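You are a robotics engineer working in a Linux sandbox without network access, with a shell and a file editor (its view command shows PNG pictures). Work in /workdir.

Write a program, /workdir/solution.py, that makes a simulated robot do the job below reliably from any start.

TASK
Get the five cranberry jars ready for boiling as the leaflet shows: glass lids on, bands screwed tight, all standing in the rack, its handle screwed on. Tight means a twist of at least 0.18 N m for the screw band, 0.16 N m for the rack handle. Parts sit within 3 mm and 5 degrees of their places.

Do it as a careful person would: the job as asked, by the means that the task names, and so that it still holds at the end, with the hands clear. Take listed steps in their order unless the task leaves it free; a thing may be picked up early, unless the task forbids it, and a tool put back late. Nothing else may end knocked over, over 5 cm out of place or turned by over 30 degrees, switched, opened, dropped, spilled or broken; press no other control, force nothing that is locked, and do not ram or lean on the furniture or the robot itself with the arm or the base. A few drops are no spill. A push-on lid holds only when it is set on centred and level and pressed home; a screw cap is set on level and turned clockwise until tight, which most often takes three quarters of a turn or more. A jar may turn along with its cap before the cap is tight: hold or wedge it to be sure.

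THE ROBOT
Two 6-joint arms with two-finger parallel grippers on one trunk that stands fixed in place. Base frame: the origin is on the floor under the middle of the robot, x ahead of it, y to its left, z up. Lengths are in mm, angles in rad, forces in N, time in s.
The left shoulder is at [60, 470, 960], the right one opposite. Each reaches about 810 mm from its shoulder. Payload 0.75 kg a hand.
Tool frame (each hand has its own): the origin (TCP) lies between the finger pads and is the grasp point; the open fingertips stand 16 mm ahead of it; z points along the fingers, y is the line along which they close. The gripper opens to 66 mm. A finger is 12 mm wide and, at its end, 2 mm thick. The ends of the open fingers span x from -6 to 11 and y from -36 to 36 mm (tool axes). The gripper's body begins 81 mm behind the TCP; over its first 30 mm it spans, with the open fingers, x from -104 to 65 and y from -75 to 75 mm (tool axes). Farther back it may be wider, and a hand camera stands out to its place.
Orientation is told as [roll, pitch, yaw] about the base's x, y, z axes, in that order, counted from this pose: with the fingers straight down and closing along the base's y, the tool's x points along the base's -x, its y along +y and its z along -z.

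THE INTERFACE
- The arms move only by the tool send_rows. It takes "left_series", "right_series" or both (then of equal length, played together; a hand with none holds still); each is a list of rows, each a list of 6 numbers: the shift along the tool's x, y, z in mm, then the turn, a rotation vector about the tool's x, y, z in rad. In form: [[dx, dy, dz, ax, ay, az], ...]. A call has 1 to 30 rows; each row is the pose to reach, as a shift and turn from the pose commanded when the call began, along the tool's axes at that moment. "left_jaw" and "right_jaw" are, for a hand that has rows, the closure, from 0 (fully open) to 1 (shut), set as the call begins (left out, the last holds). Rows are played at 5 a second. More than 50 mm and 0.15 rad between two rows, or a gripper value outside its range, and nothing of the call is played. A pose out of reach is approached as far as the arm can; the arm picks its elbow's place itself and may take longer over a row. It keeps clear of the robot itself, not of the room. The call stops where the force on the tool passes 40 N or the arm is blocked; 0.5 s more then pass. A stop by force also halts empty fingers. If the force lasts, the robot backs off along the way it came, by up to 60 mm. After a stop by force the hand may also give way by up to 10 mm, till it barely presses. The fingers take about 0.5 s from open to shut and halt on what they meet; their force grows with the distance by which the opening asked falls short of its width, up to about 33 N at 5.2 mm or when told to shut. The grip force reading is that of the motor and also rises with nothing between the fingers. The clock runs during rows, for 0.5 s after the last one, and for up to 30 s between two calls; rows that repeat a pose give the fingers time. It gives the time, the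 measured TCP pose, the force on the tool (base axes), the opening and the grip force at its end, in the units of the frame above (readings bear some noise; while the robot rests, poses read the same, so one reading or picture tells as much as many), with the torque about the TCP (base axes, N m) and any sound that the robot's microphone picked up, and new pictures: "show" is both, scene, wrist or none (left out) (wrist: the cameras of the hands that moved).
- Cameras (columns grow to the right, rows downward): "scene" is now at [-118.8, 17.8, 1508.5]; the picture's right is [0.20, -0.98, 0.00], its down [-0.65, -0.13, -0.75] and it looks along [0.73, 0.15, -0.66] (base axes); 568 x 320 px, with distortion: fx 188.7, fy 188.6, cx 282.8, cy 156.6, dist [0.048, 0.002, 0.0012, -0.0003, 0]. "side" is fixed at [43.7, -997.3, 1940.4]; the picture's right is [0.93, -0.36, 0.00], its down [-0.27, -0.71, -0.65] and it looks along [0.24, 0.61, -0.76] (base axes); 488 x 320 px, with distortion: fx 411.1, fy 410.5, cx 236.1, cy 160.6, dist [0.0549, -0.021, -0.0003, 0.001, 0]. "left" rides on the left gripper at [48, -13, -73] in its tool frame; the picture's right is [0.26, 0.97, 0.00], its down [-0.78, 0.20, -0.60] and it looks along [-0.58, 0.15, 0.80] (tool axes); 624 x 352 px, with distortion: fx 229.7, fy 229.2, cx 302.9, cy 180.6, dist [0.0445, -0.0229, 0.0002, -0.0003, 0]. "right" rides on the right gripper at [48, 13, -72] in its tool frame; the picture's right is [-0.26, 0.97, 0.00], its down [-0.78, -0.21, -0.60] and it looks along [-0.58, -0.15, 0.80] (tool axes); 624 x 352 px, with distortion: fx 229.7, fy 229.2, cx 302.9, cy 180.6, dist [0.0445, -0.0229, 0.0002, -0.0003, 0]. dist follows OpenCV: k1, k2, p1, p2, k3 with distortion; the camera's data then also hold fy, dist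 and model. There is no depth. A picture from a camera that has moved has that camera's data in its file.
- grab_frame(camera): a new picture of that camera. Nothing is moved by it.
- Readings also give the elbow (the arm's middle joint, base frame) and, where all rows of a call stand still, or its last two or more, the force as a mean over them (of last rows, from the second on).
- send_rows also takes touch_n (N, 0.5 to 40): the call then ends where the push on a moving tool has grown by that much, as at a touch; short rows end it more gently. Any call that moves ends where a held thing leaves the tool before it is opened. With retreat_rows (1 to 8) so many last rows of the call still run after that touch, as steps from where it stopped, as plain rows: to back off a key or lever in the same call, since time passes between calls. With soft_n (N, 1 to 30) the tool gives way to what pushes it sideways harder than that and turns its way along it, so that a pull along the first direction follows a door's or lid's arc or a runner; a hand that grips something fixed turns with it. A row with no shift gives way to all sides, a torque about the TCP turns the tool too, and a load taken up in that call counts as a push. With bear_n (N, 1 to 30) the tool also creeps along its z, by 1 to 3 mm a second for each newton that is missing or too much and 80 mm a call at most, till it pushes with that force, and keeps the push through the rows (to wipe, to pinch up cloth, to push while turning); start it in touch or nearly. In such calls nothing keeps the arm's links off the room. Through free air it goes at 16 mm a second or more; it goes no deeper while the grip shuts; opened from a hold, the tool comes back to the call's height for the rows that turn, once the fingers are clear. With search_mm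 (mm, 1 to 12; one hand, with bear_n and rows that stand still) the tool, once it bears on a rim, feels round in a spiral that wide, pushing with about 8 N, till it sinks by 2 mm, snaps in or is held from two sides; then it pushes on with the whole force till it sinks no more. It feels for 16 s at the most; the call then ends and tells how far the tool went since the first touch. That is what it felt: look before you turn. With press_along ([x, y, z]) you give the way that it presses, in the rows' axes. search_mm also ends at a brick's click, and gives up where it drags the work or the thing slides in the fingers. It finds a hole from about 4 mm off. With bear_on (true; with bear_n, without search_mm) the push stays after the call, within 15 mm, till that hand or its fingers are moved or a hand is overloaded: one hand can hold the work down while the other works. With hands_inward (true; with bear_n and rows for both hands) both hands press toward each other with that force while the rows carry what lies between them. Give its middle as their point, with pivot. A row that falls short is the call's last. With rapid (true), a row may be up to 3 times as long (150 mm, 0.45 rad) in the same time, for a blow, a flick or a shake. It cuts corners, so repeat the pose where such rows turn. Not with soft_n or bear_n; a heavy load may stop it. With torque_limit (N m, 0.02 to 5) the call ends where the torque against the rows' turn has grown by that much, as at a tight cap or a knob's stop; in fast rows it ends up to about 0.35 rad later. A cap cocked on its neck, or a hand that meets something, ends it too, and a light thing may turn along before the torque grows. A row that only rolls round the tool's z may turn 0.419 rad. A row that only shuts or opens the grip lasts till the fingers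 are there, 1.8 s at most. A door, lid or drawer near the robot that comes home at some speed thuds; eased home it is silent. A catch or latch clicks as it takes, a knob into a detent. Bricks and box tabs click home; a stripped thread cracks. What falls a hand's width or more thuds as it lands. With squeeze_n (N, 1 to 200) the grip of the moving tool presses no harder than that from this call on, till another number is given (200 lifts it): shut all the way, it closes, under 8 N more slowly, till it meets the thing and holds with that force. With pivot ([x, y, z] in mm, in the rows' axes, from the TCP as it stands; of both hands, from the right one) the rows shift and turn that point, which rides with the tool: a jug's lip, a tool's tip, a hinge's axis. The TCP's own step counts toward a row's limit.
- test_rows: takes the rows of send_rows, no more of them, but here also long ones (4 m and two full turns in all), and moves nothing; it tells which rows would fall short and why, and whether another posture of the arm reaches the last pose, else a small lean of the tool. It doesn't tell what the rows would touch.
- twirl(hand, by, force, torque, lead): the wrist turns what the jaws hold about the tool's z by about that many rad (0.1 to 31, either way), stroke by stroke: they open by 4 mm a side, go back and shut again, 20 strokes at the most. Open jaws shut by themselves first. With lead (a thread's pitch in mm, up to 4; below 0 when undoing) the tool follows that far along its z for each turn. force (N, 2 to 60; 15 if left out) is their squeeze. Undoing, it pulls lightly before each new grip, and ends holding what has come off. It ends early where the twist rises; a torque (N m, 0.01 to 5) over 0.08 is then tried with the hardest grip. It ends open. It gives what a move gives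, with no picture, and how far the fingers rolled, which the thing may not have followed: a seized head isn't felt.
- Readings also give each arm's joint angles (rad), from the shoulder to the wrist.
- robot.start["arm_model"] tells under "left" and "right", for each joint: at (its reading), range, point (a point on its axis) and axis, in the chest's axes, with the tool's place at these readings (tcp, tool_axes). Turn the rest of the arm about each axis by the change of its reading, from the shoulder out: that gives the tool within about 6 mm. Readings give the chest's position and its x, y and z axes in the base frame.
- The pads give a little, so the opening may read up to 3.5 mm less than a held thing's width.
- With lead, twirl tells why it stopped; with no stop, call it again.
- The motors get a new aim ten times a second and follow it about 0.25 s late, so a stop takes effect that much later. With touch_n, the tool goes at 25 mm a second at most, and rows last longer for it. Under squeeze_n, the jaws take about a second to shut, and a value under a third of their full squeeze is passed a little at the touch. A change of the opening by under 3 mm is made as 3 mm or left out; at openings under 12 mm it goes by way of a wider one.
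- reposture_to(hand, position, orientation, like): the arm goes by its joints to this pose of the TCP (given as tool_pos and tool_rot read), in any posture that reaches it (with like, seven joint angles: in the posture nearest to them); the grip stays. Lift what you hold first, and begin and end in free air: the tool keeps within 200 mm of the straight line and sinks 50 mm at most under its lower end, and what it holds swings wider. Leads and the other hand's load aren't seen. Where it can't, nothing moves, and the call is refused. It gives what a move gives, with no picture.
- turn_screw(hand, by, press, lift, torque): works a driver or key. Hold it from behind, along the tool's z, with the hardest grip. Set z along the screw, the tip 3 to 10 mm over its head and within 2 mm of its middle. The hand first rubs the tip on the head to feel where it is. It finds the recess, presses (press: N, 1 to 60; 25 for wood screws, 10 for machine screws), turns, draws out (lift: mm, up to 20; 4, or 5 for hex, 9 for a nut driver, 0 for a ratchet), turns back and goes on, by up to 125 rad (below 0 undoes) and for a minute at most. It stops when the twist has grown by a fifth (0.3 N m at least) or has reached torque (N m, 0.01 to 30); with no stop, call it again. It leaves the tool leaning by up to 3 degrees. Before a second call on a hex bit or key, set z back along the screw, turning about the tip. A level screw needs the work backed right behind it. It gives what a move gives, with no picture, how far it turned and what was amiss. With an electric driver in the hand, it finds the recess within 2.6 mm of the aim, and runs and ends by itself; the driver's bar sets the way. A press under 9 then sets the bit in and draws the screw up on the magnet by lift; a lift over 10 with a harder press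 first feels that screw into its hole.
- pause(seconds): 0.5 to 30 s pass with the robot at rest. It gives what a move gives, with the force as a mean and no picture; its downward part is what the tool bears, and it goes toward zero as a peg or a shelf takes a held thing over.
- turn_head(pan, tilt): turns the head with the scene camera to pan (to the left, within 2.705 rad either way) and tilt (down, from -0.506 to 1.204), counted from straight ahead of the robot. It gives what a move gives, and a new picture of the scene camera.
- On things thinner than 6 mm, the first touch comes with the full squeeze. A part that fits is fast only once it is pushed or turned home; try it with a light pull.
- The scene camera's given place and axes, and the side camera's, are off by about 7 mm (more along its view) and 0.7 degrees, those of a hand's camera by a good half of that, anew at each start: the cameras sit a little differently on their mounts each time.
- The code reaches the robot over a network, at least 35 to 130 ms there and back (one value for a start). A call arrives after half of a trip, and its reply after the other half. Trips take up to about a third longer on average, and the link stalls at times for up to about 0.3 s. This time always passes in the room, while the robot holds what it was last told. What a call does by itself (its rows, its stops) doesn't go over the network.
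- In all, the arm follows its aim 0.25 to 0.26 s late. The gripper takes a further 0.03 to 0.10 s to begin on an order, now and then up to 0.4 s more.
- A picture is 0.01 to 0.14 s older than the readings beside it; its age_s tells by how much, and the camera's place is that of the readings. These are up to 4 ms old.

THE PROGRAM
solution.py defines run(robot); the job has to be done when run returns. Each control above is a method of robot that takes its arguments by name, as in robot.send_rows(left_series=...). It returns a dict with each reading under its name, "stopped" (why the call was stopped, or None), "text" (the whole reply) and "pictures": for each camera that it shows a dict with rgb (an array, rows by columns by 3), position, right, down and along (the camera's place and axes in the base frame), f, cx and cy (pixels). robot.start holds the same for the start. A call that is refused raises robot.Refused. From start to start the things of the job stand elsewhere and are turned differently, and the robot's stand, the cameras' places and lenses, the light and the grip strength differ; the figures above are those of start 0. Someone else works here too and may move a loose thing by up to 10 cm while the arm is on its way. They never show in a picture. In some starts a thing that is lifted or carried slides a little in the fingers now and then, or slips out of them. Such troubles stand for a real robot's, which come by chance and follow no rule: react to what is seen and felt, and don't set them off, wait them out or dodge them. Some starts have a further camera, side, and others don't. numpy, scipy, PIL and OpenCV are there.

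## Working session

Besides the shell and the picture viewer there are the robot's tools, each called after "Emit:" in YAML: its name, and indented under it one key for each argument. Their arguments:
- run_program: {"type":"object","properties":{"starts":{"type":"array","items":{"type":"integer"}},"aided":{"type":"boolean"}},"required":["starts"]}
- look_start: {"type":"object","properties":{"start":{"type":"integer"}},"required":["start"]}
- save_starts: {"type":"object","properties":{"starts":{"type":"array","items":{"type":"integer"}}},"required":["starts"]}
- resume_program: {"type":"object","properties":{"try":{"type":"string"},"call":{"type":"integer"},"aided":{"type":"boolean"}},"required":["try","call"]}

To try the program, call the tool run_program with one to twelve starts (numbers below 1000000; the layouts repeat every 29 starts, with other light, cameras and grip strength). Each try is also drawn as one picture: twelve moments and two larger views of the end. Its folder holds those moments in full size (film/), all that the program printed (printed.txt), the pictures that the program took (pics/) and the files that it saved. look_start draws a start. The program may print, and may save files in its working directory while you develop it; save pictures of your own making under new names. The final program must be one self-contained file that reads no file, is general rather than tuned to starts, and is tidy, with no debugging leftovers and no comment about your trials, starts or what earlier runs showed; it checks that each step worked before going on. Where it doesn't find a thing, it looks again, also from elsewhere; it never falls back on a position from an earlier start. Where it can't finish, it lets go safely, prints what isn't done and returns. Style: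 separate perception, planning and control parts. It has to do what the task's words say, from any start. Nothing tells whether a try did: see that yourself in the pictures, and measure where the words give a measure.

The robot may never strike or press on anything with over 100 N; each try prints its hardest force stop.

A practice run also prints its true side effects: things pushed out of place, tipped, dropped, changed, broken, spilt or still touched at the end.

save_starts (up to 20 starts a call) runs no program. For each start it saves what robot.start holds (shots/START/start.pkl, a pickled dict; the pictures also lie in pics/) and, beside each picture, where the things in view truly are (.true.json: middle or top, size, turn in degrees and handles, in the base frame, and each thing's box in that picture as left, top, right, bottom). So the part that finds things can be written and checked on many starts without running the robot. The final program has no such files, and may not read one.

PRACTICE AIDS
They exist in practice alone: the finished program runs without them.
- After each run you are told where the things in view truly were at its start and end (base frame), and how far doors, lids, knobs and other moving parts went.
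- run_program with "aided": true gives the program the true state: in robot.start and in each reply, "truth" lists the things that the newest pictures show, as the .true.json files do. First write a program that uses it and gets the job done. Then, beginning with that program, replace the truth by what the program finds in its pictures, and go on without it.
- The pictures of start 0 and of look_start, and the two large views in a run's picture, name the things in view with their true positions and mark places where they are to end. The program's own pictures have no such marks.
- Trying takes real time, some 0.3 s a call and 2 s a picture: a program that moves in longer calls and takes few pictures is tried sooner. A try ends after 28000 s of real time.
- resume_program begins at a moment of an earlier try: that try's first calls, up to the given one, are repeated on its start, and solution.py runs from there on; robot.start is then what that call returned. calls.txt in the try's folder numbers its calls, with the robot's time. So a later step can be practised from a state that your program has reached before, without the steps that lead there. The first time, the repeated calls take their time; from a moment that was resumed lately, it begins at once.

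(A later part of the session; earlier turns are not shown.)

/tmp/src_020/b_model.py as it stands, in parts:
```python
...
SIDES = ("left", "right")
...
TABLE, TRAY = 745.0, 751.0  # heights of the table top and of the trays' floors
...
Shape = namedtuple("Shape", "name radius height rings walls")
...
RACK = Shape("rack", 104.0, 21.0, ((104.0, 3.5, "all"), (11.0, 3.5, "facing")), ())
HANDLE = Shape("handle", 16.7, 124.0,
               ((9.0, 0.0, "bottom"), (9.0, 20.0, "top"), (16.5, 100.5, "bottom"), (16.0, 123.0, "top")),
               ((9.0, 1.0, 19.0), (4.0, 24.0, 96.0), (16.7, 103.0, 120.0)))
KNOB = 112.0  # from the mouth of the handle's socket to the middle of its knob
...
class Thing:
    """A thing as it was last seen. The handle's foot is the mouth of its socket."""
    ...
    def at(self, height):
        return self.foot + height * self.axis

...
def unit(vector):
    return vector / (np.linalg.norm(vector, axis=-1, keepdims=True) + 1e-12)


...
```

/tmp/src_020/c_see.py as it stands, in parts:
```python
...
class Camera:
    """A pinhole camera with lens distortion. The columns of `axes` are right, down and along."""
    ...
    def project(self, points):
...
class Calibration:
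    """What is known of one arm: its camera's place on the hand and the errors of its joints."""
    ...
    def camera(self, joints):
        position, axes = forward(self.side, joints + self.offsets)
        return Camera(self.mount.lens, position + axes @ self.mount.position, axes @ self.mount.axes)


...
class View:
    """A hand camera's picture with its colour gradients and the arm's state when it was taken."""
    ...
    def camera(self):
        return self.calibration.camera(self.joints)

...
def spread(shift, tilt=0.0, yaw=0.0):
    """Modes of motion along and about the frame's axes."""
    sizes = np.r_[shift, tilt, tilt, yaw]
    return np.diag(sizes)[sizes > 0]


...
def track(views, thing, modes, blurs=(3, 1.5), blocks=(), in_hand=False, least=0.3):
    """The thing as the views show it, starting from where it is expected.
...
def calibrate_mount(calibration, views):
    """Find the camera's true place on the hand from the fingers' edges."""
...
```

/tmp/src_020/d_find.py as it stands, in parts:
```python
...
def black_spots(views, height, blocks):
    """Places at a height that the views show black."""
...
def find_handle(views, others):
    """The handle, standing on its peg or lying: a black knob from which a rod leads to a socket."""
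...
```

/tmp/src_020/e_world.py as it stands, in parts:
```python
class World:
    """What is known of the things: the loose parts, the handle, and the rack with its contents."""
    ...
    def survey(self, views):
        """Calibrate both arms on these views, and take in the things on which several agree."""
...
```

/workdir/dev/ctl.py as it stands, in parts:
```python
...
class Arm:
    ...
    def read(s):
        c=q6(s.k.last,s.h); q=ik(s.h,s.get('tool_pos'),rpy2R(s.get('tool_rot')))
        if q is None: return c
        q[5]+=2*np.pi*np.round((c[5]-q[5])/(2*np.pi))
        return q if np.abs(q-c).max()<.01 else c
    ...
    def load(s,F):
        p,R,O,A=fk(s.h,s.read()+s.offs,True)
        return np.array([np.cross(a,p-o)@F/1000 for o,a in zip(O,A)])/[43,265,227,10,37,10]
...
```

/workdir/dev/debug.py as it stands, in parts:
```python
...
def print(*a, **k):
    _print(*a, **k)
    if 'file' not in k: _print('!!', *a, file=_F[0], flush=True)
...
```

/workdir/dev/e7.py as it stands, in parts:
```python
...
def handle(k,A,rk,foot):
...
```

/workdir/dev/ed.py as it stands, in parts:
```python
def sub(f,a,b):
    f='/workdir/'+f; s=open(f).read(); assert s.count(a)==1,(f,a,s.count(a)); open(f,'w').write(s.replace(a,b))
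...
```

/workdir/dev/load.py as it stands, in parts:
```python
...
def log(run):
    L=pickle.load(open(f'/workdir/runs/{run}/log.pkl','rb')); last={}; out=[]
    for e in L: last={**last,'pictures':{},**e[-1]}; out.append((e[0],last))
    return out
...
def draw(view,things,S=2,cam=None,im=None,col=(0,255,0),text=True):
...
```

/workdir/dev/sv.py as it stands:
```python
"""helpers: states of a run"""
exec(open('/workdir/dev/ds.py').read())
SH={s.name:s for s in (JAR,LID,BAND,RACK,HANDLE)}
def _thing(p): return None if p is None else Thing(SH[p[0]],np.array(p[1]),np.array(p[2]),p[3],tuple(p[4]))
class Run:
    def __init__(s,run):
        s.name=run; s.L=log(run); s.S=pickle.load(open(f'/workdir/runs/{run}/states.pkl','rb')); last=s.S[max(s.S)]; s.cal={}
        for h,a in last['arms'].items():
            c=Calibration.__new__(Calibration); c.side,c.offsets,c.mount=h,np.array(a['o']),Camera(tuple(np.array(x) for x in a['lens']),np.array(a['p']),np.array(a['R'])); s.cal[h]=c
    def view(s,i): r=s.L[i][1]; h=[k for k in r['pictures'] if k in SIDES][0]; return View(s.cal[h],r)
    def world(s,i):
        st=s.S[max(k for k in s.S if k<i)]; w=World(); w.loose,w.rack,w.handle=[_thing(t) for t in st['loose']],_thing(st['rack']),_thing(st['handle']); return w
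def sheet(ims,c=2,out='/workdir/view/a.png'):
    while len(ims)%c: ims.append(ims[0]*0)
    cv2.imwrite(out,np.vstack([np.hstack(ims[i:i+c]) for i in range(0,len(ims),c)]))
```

View /workdir/view/a.png

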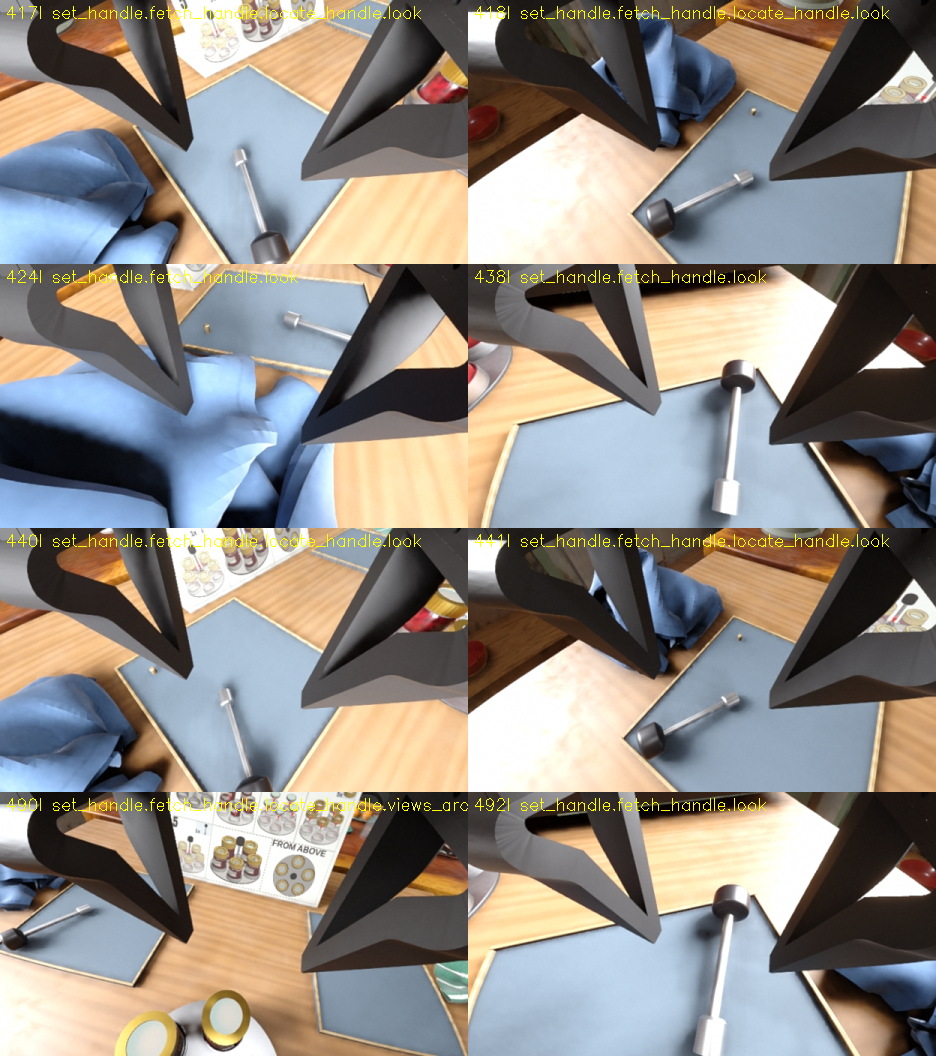

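```bash
cd /workdir && cat dev/ds.py | head -30; cat > dev/t50.py <<'EOF'
exec(open('/workdir/dev/sv.py').read())
R=Run('020_start22')
h=Thing(HANDLE,np.array([519.4,308.9,759.]),unit(np.array([-.907,.404,.07])))
ims=[]
for i in (418,438,441,492):
    v=R.view(i)
    f=track([v],h,spread([4,4,3],.04,.06))
    print(i,f.foot,f.axis,f.match, f.at(KNOB))
    im=draw(v,[f],S=3); u=v.camera.project(f.at(62)); H,W=v.strength.shape; u=((np.array([W-1,H-1])-u)*3).astype(int)
    x0=np.clip(u[0]-300,0,W*3-600); y0=np.clip(u[1]-350,0,H*3-700); ims.append(im[y0:y0+700,x0:x0+600])
sheet(ims,2)
EOF
python3 dev/t50.py
```

```text
# datasets of views with truth from aided runs; calibrations from the logged survey
exec(open('/workdir/dev/load.py').read())
import os
def calibs(run):
    f=f'/workdir/runs/{run}/cal.pkl'; L=log(run); cal={s:Calibration(s,L[0][1]) for s in SIDES}
    if os.path.exists(f):
        for s,(p,a,o) in pickle.load(open(f,'rb')).items(): cal[s].mount=Camera(cal[s].mount.lens,p,a); cal[s].offsets=o
        return L,cal
    views=[]
    for s in ('right','left'):
        R=[r for t,r in L if t=='survey.look' and s in r['pictures']][:5]
        calibrate_mount(cal[s],[View(cal[s],r) for r in R]); views+=[View(cal[s],r) for r in R]
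    World().survey(views)
    pickle.dump({s:(c.mount.position,c.mount.axes,c.offsets) for s,c in cal.items()},open(f,'wb')); return L,cal
def shape_of(t): return {'jar':JAR,'lid':LID,'band':BAND,'rack':RACK}[t['name'].split()[-1]]
def true_thing(t,off):
    s=shape_of(t); h={'jar':34,'lid':6.3,'band':10,'rack':11}[s.name]
    return Thing(s,np.array([t['centre'][0]+off[0],t['centre'][1]+off[1],t['centre'][2]-h+off[2]]))
418 [519.99 313.6  758.68] [-0.89  0.45  0.08] 0.3839726565017569 [420.23 363.62 768.07]
438 [519.6  314.54 758.4 ] [-0.89  0.44  0.08] 0.5516865621788315 [419.68 364.24 767.9 ]
441 [521.96 317.19 759.08] [-0.92  0.4   0.07] 0.31667790733530654 [419.45 361.58 767.06]
492 [516.2  316.01 760.44] [-0.89  0.44  0.07] 0.580409981634393 [416.18 365.74 768.74]
```

View /workdir/view/a.png

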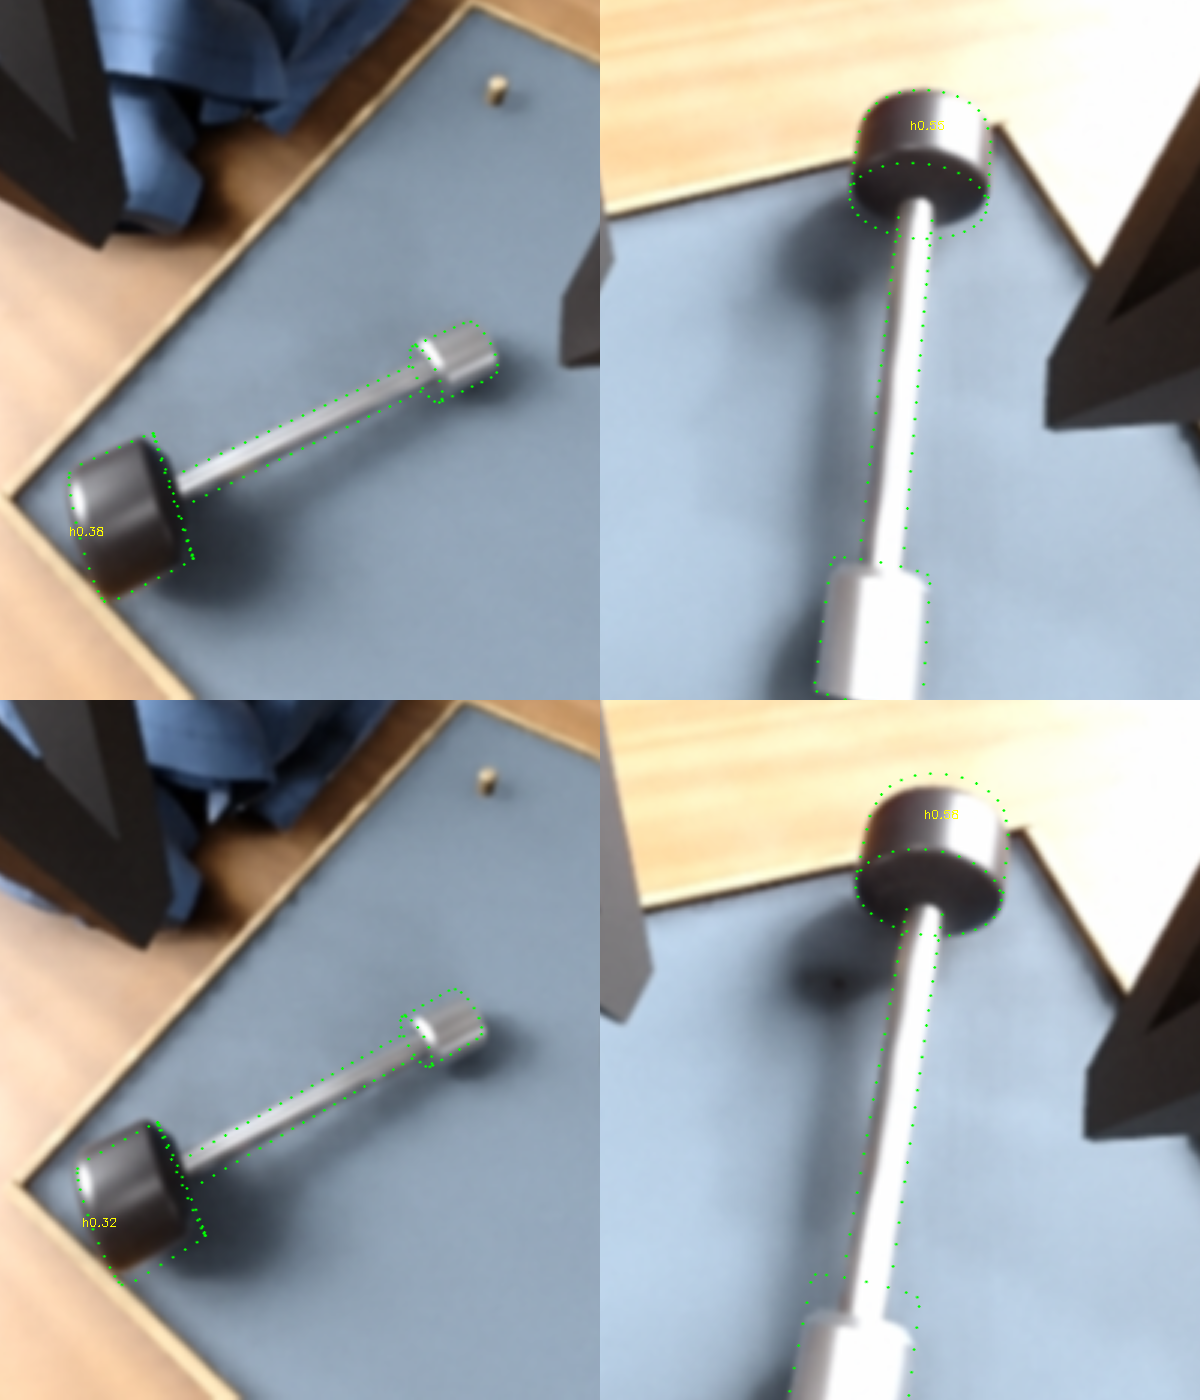

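```bash
cd /workdir && for r in 019_start1 019_start12 019_start2 019_start22 020_start1 020_start12 020_start3 017_start1 017_start2 017_start3 017_start22; do echo == $r; grep -nE "handle (handle|None)|fetch_handle.*PIC|hand_over.*PIC|^    handle " runs/$r/trace.txt | cut -c1-130 | head -14; done
```

```text
== 019_start1
16:    handle handle [580.  537.4 762.6] ax(0.079 -0.995) m0.41
34:    handle [580.  537.4 762.6] ax(0.079 -0.995) m0.41
== 019_start12
16:    handle handle [638.4 553.8 766.3] ax(-0.570 -0.821) m0.33
34:    handle [638.4 553.8 766.3] ax(-0.570 -0.821) m0.33
== 019_start2
16:    handle handle [629.6 408.7 750.1] ax(-0.011 0.001) m0.46
34:    handle [629.6 408.7 750.1] ax(-0.011 0.001) m0.46
628:373 l t794(2265) fit_handle.fetch_handle.locate_handle.look n11 tip [619.7 420.5 983.1] z(0.124 -0.017) q6 -0.61 F [-10.   0. 
629:374 l t797(2273) fit_handle.fetch_handle.locate_handle.look n15 tip [616.2 399.8 979.6] z(0.133 -0.011) q6 0.82 F [11. -2.  3.
630:    handle None
631:375 l t803(2283) fit_handle.fetch_handle.locate_handle.views_around.look n23 tip [540.5 522.6 959.2] z(0.000 -0.003) q6 -1.49 
632:    handle handle [628.1 406.9 748.9] ax(0.013 -0.018) m0.45
633:376 l t807(2291) fit_handle.fetch_handle.look n16 tip [625.2 405.3 901.5] z(-0.006 -0.001) q6 0.10 F [-11.   2.  -2.] Tz -0.01
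== 019_start22
16:    handle handle [435.2 360.8 761.3] ax(0.903 -0.427) m0.32
32:    handle [435.2 360.8 761.3] ax(0.903 -0.427) m0.32
== 020_start1
16:    handle handle [577.6 535.  754.8] ax(0.100 -0.990) m0.41
34:    handle [577.6 535.  754.8] ax(0.100 -0.990) m0.41
640:421 l t770(2045) set_handle.fetch_handle.locate_handle.look n11 tip [569.9 497.3 885.3] z(0.011 0.001) q6 -0.71 F [-6. -1. -0.
641:422 l t773(2054) set_handle.fetch_handle.locate_handle.look n15 tip [567.1 473.5 882.2] z(-0.003 -0.003) q6 0.71 F [-2.  0.  1
642:    handle handle [580.8 537.8 765.5] ax(0.064 -0.997) m0.32
643:423 l t779(2067) set_handle.fetch_handle.look n24 tip [587.3 486.4 810.8] z(0.011 0.000) q6 -1.53 F [-3.  0.  1.] Tz 0.09 w 66
651:430 r t798(2138) set_handle.fetch_handle.hand_over n6 tip [330.6 -58.6 983.5] z(0.007 0.716) q6 -1.30 F [-3. -3.  1.] Tz 0.02 
== 020_start12
16:    handle handle [636.8 554.  766.3] ax(-0.545 -0.838) m0.34
34:    handle [636.8 554.  766.3] ax(-0.545 -0.838) m0.34
792:514 l t992(2692) set_handle.fetch_handle.locate_handle.look n12 tip [595.6 518.3 887.1] z(0.010 -0.001) q6 -0.70 F [-7. -2. -2
793:515 l t996(2702) set_handle.fetch_handle.locate_handle.look n15 tip [597.7 503.7 887.1] z(-0.001 -0.002) q6 0.72 F [-8. -0. -1
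794:    handle handle [635.4 555.3 765.9] ax(-0.597 -0.802) m0.38
796:517 l t1003(2719) set_handle.fetch_handle.look n11 tip [605.2 514.7 807.3] z(-0.003 -0.002) q6 -2.28 F [-5. -1.  2.] Tz 0.07 w
804:524 r t1022(2771) set_handle.fetch_handle.hand_over n6 tip [331.7 -59.3 980.5] z(0.006 0.714) q6 -1.39 F [-3. -4. -1.] Tz 0.03
== 020_start3
16:    handle handle [645.4 479.1 765.8] ax(-0.999 -0.042) m0.37
33:    handle [645.4 479.1 765.8] ax(-0.999 -0.042) m0.37
== 017_start1
15:    handle handle [582.4 537.8 762.1] ax(0.059 -0.996) m0.43
33:    handle [582.4 537.8 762.1] ax(0.059 -0.996) m0.43
== 017_start2
15:    handle handle [628.5 408.9 749.9] ax(-0.012 0.001) m0.46
33:    handle [628.5 408.9 749.9] ax(-0.012 0.001) m0.46
== 017_start3
15:    handle handle [645.2 476.9 763.4] ax(-0.999 -0.024) m0.40
32:    handle [645.2 476.9 763.4] ax(-0.999 -0.024) m0.40
== 017_start22
15:    handle handle [524.4 319.8 758.5] ax(-0.926 0.368) m0.32
31:    handle [524.4 319.8 758.5] ax(-0.926 0.368) m0.32
```

```bash
cd /workdir && cat > dev/t51.py <<'EOF'
exec(open('/workdir/dev/sv.py').read())
T=lambda p,a:Thing(HANDLE,np.array(p,float),unit(np.array(a,float)))
C=[('020_start1',T([580.8,537.8,763],[.064,-.997,.05]),(421,422,423)),('020_start12',T([635.4,555.3,765],[-.597,-.802,.03]),(514,515,517)),('019_start2',T([628.1,406.9,749],[0,0,1]),(373,374,375,376))]
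ims=[]
for run,h,idx in C:
    R=Run(run)
    for i in idx:
        v=R.view(i)
        f=track([v],h,spread([4,4,3],.04,.06))
        print(run,i,f.foot,f.axis,f.match, f.at(KNOB))
        im=draw(v,[f],S=2.5); u=v.camera.project(f.at(62)); H,W=v.strength.shape; u=((np.array([W-1,H-1])-u)*2.5).astype(int)
        x0=np.clip(u[0]-200,0,int(W*2.5)-400); y0=np.clip(u[1]-240,0,int(H*2.5)-480); ims.append(im[y0:y0+480,x0:x0+400])
sheet(ims,4)
EOF
python3 dev/t51.py
```

```text
020_start1 421 [580.61 538.23 765.68] [ 0.08 -1.    0.05] 0.3580815297691918 [590.11 426.76 770.98]
020_start1 422 [577.98 536.86 764.52] [ 0.12 -0.99  0.04] 0.3398769212242226 [591.5  425.76 768.9 ]
020_start1 423 [581.1  539.49 765.16] [ 0.1  -1.    0.03] 0.5059439705769807 [591.75 428.05 768.31]
020_start12 514 [635.34 555.28 766.5 ] [-0.6  -0.8   0.02] 0.38234658583295605 [568.5  465.43 768.57]
020_start12 515 [634.59 554.58 767.94] [-0.59 -0.8   0.01] 0.41560841108896696 [568.08 464.48 769.16]
020_start12 517 [631.84 553.75 765.18] [-0.59 -0.81  0.03] 0.5417968278385038 [565.95 463.25 768.78]
019_start2 373 [630.56 408.52 748.5 ] [-0.02  0.    1.  ] 0.5241676872290401 [628.67 408.54 860.48]
019_start2 374 [628.44 409.85 747.63] [0.01 0.01 1.  ] 0.5854676778226855 [629.26 410.5  859.62]
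019_start2 375 [627.94 407.38 749.32] [ 0.01 -0.02  1.  ] 0.460020575576973 [629.2  405.2  861.29]
019_start2 376 [628.28 409.25 747.96] [0.01 0.   1.  ] 0.5536174708760073 [629.09 409.67 859.96]
```

View /workdir/view/a.png

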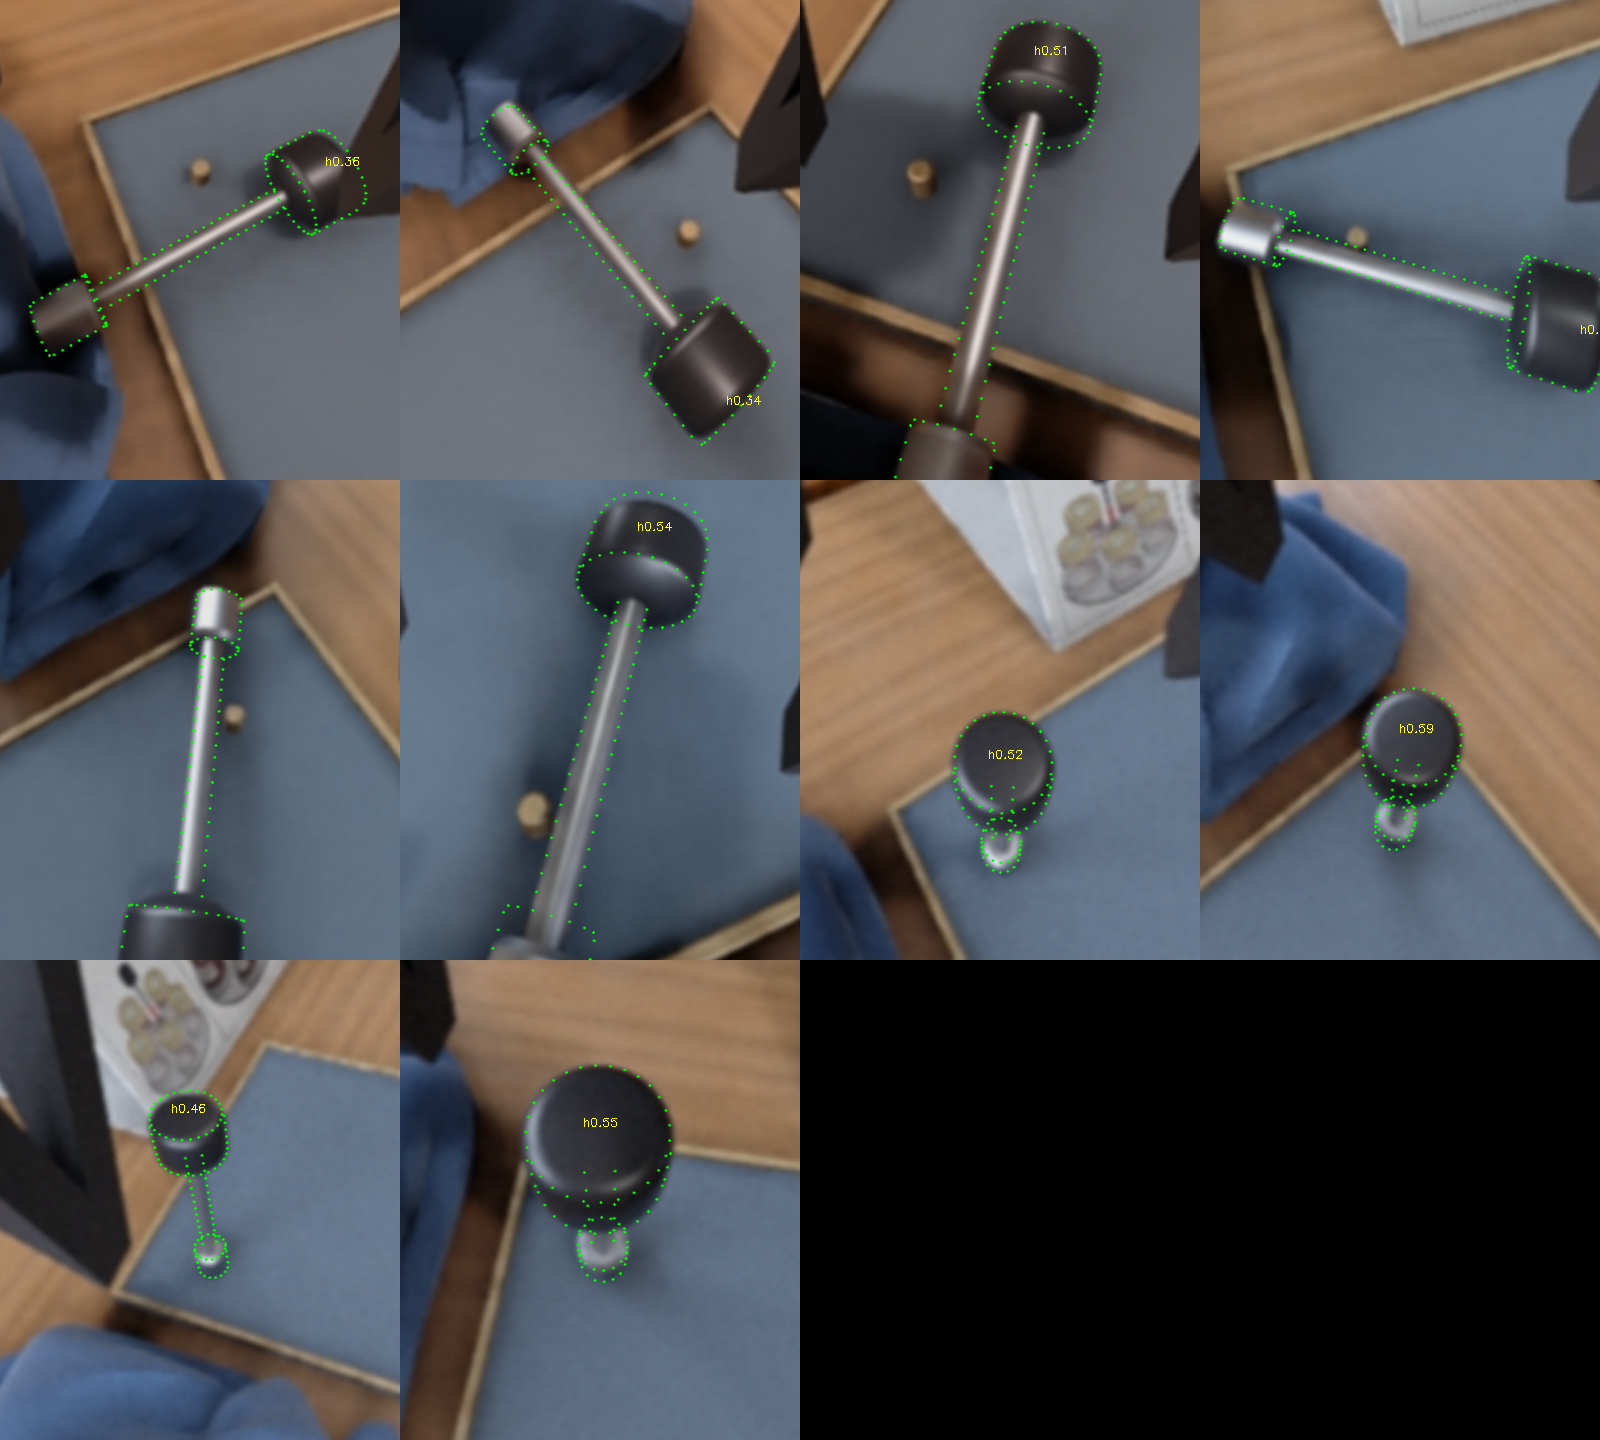

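```bash
cd /workdir && cat > dev/t52.py <<'EOF'
exec(open('/workdir/dev/sv.py').read())
T=lambda p,a:Thing(HANDLE,np.array(p,float),unit(np.array(a,float)))
C=[('020_start1',T([580.8,537.8,765],[.09,-.997,.04]),(421,422,423)),('020_start12',T([634.4,554.3,766],[-.597,-.802,.02]),(514,515,517)),('019_start2',T([628.1,408.9,749],[0,0,1]),(373,374,375,376)),
 ('020_start22',T([520,314,758.5],[-.89,.45,.08]),(417,418,438,440,441,492))]
S=[]
for run,h,idx in C:
    R=Run(run); S.append((h,[R.view(i) for i in idx])); del R
def shape(p):
    rs,zs,rr,rk,z0,z1=p
    return Shape('handle',16.7,124.,((rs,0,'bottom'),(rs-.3,zs,'top'),(rk-.2,z0,'bottom'),(rk-.7,z1,'top')),((rs,1,zs-1),(rr,zs+5,z0-7),(rk,z0+1.5,z1-2.5)))
def score(p,show=False):
    sh=shape(p); tot=[]
    for h,vs in S:
        f=replace(h,shape=sh)
        for k in range(2): f=track(vs,f,spread([2,2,2],.02,.02),())
        ms=[]
        for v in vs:
            g=track([v],f,spread([.8,.8,.8],.003,.003),()); ms.append(g.match)
        tot+=ms
        if show: print(f.foot,f.axis,np.array(ms))
    return np.mean(tot)
p=np.array([9,20,4,16.7,100.5,123.]); best=score(p,True); print(best)
for it in range(3):
    for k,st in enumerate((.4,1,.3,.4,1,1)):
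        c=[]
        for d in (-3,-2,-1,1,2,3):
            q=p.copy(); q[k]+=d*st/(1+it*.5); c.append((score(q),q))
        s,q=max(c,key=lambda x:x[0])
        if s>best: best,p=s,q
    print(it,p,best,flush=True)
score(p,True)
EOF
time timeout 550 python3 dev/t52.py
```

```text
[581.27 537.22 765.13] [ 0.09 -0.99  0.05] [0.34 0.36 0.5 ]
[634.89 555.24 767.87] [-0.6 -0.8  0. ] [0.4  0.48 0.39]
[628.11 409.46 750.3 ] [-0. -0.  1.] [0.48 0.52 0.44 0.47]
[519.84 314.22 757.98] [-0.89  0.44  0.09] [0.34 0.4  0.54 0.2  0.38 0.49]
0.4193595872050125
0 [  8.6  19.    3.7  16.3 103.5 123. ] 0.5018621546933186
1 [  7.8   17.     3.1   16.57 103.5  123.  ] 0.5240085897059987
2 [  8.    16.5    3.1   16.57 103.5  123.  ] 0.5294267112006621
[579.51 538.47 762.22] [ 0.11 -0.99  0.05] [0.46 0.5  0.47]
[634.4  556.06 767.28] [-0.59 -0.81  0.02] [0.58 0.52 0.63]
[626.94 409.86 751.12] [ 0.01 -0.    1.  ] [0.53 0.55 0.55 0.49]
[520.15 314.54 762.21] [-0.9   0.44  0.06] [0.68 0.49 0.48 0.64 0.44 0.46]
real	0m13.322s
user	0m13.346s
sys	0m0.175s
```

```bash
cd /workdir && cat > /tmp/e.py <<'EOF'
exec(open('/workdir/dev/ed.py').read())
sub('b_model.py','''HANDLE = Shape("handle", 16.7, 124.0,
               ((9.0, 0.0, "bottom"), (9.0, 20.0, "top"), (16.5, 100.5, "bottom"), (16.0, 123.0, "top")),
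               ((9.0, 1.0, 19.0), (4.0, 24.0, 96.0), (16.7, 103.0, 120.0)))''','''HANDLE = Shape("handle", 16.6, 124.0,
               ((8.1, 0.0, "bottom"), (7.8, 17.0, "top"), (16.4, 103.5, "bottom"), (15.9, 123.0, "top")),
               ((8.1, 1.0, 16.0), (3.2, 22.0, 96.0), (16.6, 105.0, 120.5)))''')
EOF
cat dev/ed.py; python3 /tmp/e.py; cat dev/t22.py; cat dev/t40.py | head -30
```

```text
def sub(f,a,b):
    f='/workdir/'+f; s=open(f).read(); assert s.count(a)==1,(f,a,s.count(a)); open(f,'w').write(s.replace(a,b))
def between(f,a,b,new):
    f='/workdir/'+f; s=open(f).read(); assert s.count(a)==1,(f,a,s.count(a)); i=s.index(a); j=s.index(b,i) if b else len(s); open(f,'w').write(s[:i]+new+s[j:])
# survey -> things -> handle
exec(open('/workdir/dev/load.py').read())
from multiprocessing import Pool
def survey(run):
    L=log(run); C=[];F=[];VV={}
    for h in SIDES:
        c=Calibration(h,L[0][1]); C.append(c); R=[r for t,r in L if h in r['pictures'] and r[h+'_grip_width']>60]; V=[View(c,r) for r in R]; calibrate_mount(c,V[:4]); [setattr(v,'free',v.unmasked()) for v in V]; VV[h]=V[1:]
        for v in V[1:]:
            for d in detect(v,(RACK,JAR,LID,BAND)): F+=fixes_of(v,d)
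    calibrate_joints(C,F)
    P=[(f,f.view.camera.hit(f.view.camera.axes@f.local,f.height)) for f in F if f.shape is not WELL]; T=[]
    for f,p in P:
        m=[q for g,q in P if g.shape is f.shape and gap(p,q)<8]
        if len(m)>1 and all(gap(p,t.foot)>30 for t in T): T.append(Thing(f.shape,np.r_[np.mean(m,0)[:2],751],match=len(m)))
    return C,VV,T
def work(run):
    C,VV,T=survey(run); t=time.time(); V=VV['left']; H,fits=find_handle(V,T); t=time.time()-t
    if H is None: print(run,'NONE'); return []
    print(run,''.join(sorted(t.shape.name[0]+str(t.match) for t in T)),'%.1fs'%t,H.foot.round(),H.at(KNOB).round(),H.axis,[(round(f[1].match,2),round(float(f[2]),2)) for f in sorted(fits,key=lambda f:-f[0])[:4]],flush=True)
    ims=[]
    for v in V[:2]:
        im=draw(v,[H],3,text=False); u=(np.array([623,351])-v.camera.project(H.at(62)))*3; ims.append(cv2.getRectSubPix(im,(380,300),tuple(map(float,u))))
    return ims
if __name__=='__main__':
    runs=[f.split('/')[-1] for f in sorted(glob.glob('runs/015_*'))]
    with Pool(2) as p: R=p.map(work,runs)
    mont(sum(R,[]),'view/a.png',4)
# features of all candidates in survey views (true and false), over many lights
exec(open('/workdir/dev/ds.py').read())
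from multiprocessing import Pool
def work(run):
    L=log(run); T={}
    for t,r in L[:16]:
        for th in truths(r): T[(th.shape.name,)+tuple(th.foot[:2].round())]=th
    T=list(T.values()); views=[]; out=[]
    for h in SIDES:
        c=Calibration(h,L[0][1]); R=[r for t,r in L[1:16] if h in r['pictures'] and r[h+'_grip_width']>60 and t in('view','survey.look')][-5:]
        calibrate_mount(c,[View(c,r) for r in R]); views+=[View(c,r) for r in R]
    w=World(); w.survey(views)
    d=[t.foot-min((x for x in T if x.shape is t.shape),key=lambda x:gap(x.foot,t.foot)).foot for t in w.loose]; off=np.median(d,0)*FLAT
    for v in views:
        cam,edges=v.camera,v.edge_rays()
        for shape in (JAR,LID,BAND):
            vm=vote_map(cam,edges,shape,TRAY)
            for cell in peaks(vm,0.17 if shape is JAR else 0.3,14):
                fit=track([v],Thing(shape,cell_point(cell,TRAY)),spread([3,3,6],.025),blurs=(2,),least=.5)
                if fit is None: continue
                top=cam.hit(fit.at(shape.height)-cam.position,TRAY+shape.height)
                near=min(T,key=lambda x:gap(x.foot+off,top)); lab=near.shape.name if gap(near.foot+off,top)<10 else 'none'
                s=shape; col=lambda rings:surface_colours(v,fit,rings)
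                out.append(dict(run=run,shape=shape.name,lab=lab,match=fit.match,vote=vm[tuple(cell)],top=top,dist=np.linalg.norm(top-cam.position),
                  mid=col([(r,54 if s is JAR else s.height,'all') for r in (5,10,15)]),ring=col([(r,s.height,'all') for r in (21,25)]),rim=col([(s.radius-4.5,s.height,'all')]),
                  wall=col(((27.0,17.0,"facing"),(27.0,38.0,"facing"))),old=unmistakable(v,fit)))
    return run,''.join(sorted(t.shape.name[0] for t in w.loose)),np.abs(np.array(d)-off)[:,:2].max(),w.rack is not None,w.handle is not None,out
runs=[f.split('/')[-1] for f in sorted(glob.glob('runs/015_*')+glob.glob('runs/017_*'))]
with Pool(2) as p: R=p.map(work,runs)
for r in R: print(r[:5])Traceback (most recent call last):
  File "/tmp/e.py", line 2, in <module>
    sub('b_model.py','''HANDLE = Shape("handle", 16.7, 124.0,
    ~~~^^^^^^^^^^^^^^^^^^^^^^^^^^^^^^^^^^^^^^^^^^^^^^^^^^^^^^
                   ((9.0, 0.0, "bottom"), (9.0, 20.0, "top"), (16.5, 100.5, "bottom"), (16.0, 123.0, "top")),
                   ^^^^^^^^^^^^^^^^^^^^^^^^^^^^^^^^^^^^^^^^^^^^^^^^^^^^^^^^^^^^^^^^^^^^^^^^^^^^^^^^^^^^^^^^^^
                   ((9.0, 1.0, 19.0), (4.0, 24.0, 96.0), (16.7, 103.0, 120.0)))''','''HANDLE = Shape("handle", 16.6, 124.0,
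                   ^^^^^^^^^^^^^^^^^^^^^^^^^^^^^^^^^^^^^^^^^^^^^^^^^^^^^^^^^^^^^^^^^^^^^^^^^^^^^^^^^^^^^^^^^^^^^^^^^^^^^^^^
                   ((8.1, 0.0, "bottom"), (7.8, 17.0, "top"), (16.4, 103.5, "bottom"), (15.9, 123.0, "top")),
                   ^^^^^^^^^^^^^^^^^^^^^^^^^^^^^^^^^^^^^^^^^^^^^^^^^^^^^^^^^^^^^^^^^^^^^^^^^^^^^^^^^^^^^^^^^^
                   ((8.1, 1.0, 16.0), (3.2, 22.0, 96.0), (16.6, 105.0, 120.5)))''')
                   ^^^^^^^^^^^^^^^^^^^^^^^^^^^^^^^^^^^^^^^^^^^^^^^^^^^^^^^^^^^^^^^^
  File "<string>", line 2, in sub
FileNotFoundError: [Errno 2] No such file or directory: '/workdir/b_model.py'
```

```bash
cd /workdir && sed -i "s#f='/workdir/'+f;#f='/workdir/'+(f if '/' in f else 'src/'+f);#" dev/ed.py && python3 /tmp/e.py && cat > dev/t53.py <<'EOF'
# handle dataset: survey views (+ later views of the handle search), with calibration and loose things
exec(open('/workdir/dev/ds.py').read())
from multiprocessing import Pool
def slim(r,h): return {**{k:v for k,v in r.items() if k.startswith(h)},'pictures':{h:r['pictures'][h]}}
def work(run):
    L=log(run); views=[]; raw=[]; cal={}
    for h in SIDES:
        c=cal[h]=Calibration(h,L[0][1]); R=[r for t,r in L[1:16] if h in r['pictures'] and r[h+'_grip_width']>60 and t in('view','survey.look')][-5:]
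        calibrate_mount(c,[View(c,r) for r in R]); views+=[View(c,r) for r in R]; raw+=[(h,slim(r,h)) for r in R]
    w=World(); w.survey(views)
    late=[(i,h,slim(r,h)) for i,(t,r) in enumerate(L) for h in SIDES if h in r['pictures'] and 'fetch_handle' in t and 'hand_over' not in t]
    return dict(run=run,cal={h:(c.mount.lens,c.mount.position,c.mount.axes,c.offsets) for h,c in cal.items()},raw=raw,late=late,loose=[(t.shape.name,t.foot) for t in w.loose],handle=None if w.handle is None else (w.handle.foot,w.handle.axis,w.handle.match))
runs=[f.split('/')[-1] for f in sorted(glob.glob('runs/015_*')+glob.glob('runs/020_*')+['runs/019_start2'])]
with Pool(2) as p: R=p.map(work,runs)
pickle.dump(R,open('dev/t53.pkl','wb'))
for r in R: print(r['run'],r['handle'],len(r['late']))
EOF
time timeout 550 python3 dev/t53.py
```

```text
015_start52 (array([528.48, 420.44, 764.52]), array([-0.91,  0.42,  0.05]), 0.448261316604382) 0
015_start53 (array([500.11, 500.34, 764.52]), array([-0.72, -0.69,  0.03]), 0.5589663435376009) 0
015_start54 None 0
015_start55 None 0
015_start56 (array([626.72, 457.96, 751.59]), array([-0.,  0.,  1.]), 0.6591167703764498) 0
015_start57 (array([695.32, 519.04, 757.59]), array([-0.77, -0.63,  0.1 ]), 0.46629010058961456) 0
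015_start58 (array([647.52, 545.48, 758.06]), array([-0.33, -0.94,  0.08]), 0.4978497654346554) 0
015_start60 (array([627.15, 408.76, 750.66]), array([-0.  ,  0.01,  1.  ]), 0.7027341478252996) 0
019_start2 (array([628.76, 408.12, 750.51]), array([-0.  ,  0.01,  1.  ]), 0.5742855279241973) 4
020_start1 (array([578.66, 537.26, 766.  ]), array([ 0.09, -1.  ,  0.03]), 0.440757439212843) 3
020_start12 (array([638.75, 554.78, 764.89]), array([-0.57, -0.82,  0.04]), 0.39894092095703787) 3
020_start22 (array([435.57, 361.44, 762.31]), array([ 0.89, -0.45,  0.05]), 0.32665515203822454) 65
020_start3 (array([645.82, 478.9 , 764.18]), array([-1.  , -0.03,  0.04]), 0.4657681400970775) 0
real	0m45.084s
user	1m21.449s
sys	0m2.564s
```

```bash
cd /workdir && cat > dev/hd.py <<'EOF'
exec(open('/workdir/dev/sv.py').read())
D=pickle.load(open('/workdir/dev/t53.pkl','rb'))
def scene(d):
    cal={}
    for h,(lens,p,a,o) in d['cal'].items():
        c=Calibration.__new__(Calibration); c.side,c.offsets,c.mount=h,o,Camera(lens,p,a); cal[h]=c
    return cal,[View(cal[h],r) for h,r in d['raw']],[Thing(SH[n],f) for n,f in d['loose']]
EOF
cat > dev/t54.py <<'EOF'
exec(open('/workdir/dev/hd.py').read())
ims=[]
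for d in D:
    if d['run'] not in ('015_start54','015_start55','020_start22','015_start57'): continue
    cal,V,loose=scene(d)
    print(d['run'],black_spots(V,TRAY+16.6,loose),black_spots(V[:5],TRAY+16.6,loose)); h=find_handle(V[:5],loose); print(h and (h.foot,h.axis,h.match))
    for k in (0,1,4): ims.append(draw(V[k],[h],S=.85))
sheet(ims,3)
EOF
python3 dev/t54.py
```

```text
015_start54 [array([531. , 336. , 767.6]), array([ 451. , -128. ,  767.6]), array([551. , 524. , 767.6]), array([611. ,  52. , 767.6])] [array([451. , 420. , 767.6]), array([535. , 336. , 767.6]), array([535. ,  76. , 767.6]), array([603. , 192. , 767.6])]
(array([499.07, 530.53, 763.02]), array([-0.4 , -0.91,  0.06]), 0.3669471528276146)
015_start55 [array([599. , 396. , 767.6]), array([611. , 280. , 767.6]), array([535. , 500. , 767.6]), array([599. ,   0. , 767.6])] [array([599. , 396. , 767.6]), array([611. , 280. , 767.6]), array([535. , 500. , 767.6]), array([535. , 288. , 767.6])]
None
015_start57 [array([607. , 444. , 767.6]), array([523. , 328. , 767.6]), array([627. , 524. , 767.6]), array([ 515. , -464. ,  767.6])] [array([603. , 444. , 767.6]), array([523. , 328. , 767.6]), array([535. , 420. , 767.6]), array([535. , 540. , 767.6])]
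(array([694.49, 518.58, 759.9 ]), array([-0.77, -0.63,  0.08]), 0.4145416287468838)
020_start22 [array([423. , 352. , 767.6]), array([607. , 228. , 767.6]), array([535. , 320. , 767.6]), array([535. , 236. , 767.6])] [array([423. , 352. , 767.6]), array([535. , 320. , 767.6]), array([535. , 236. , 767.6]), array([611. , 232. , 767.6])]
(array([435.4 , 361.04, 761.95]), array([ 0.9 , -0.44,  0.05]), 0.33183095935626356)
```

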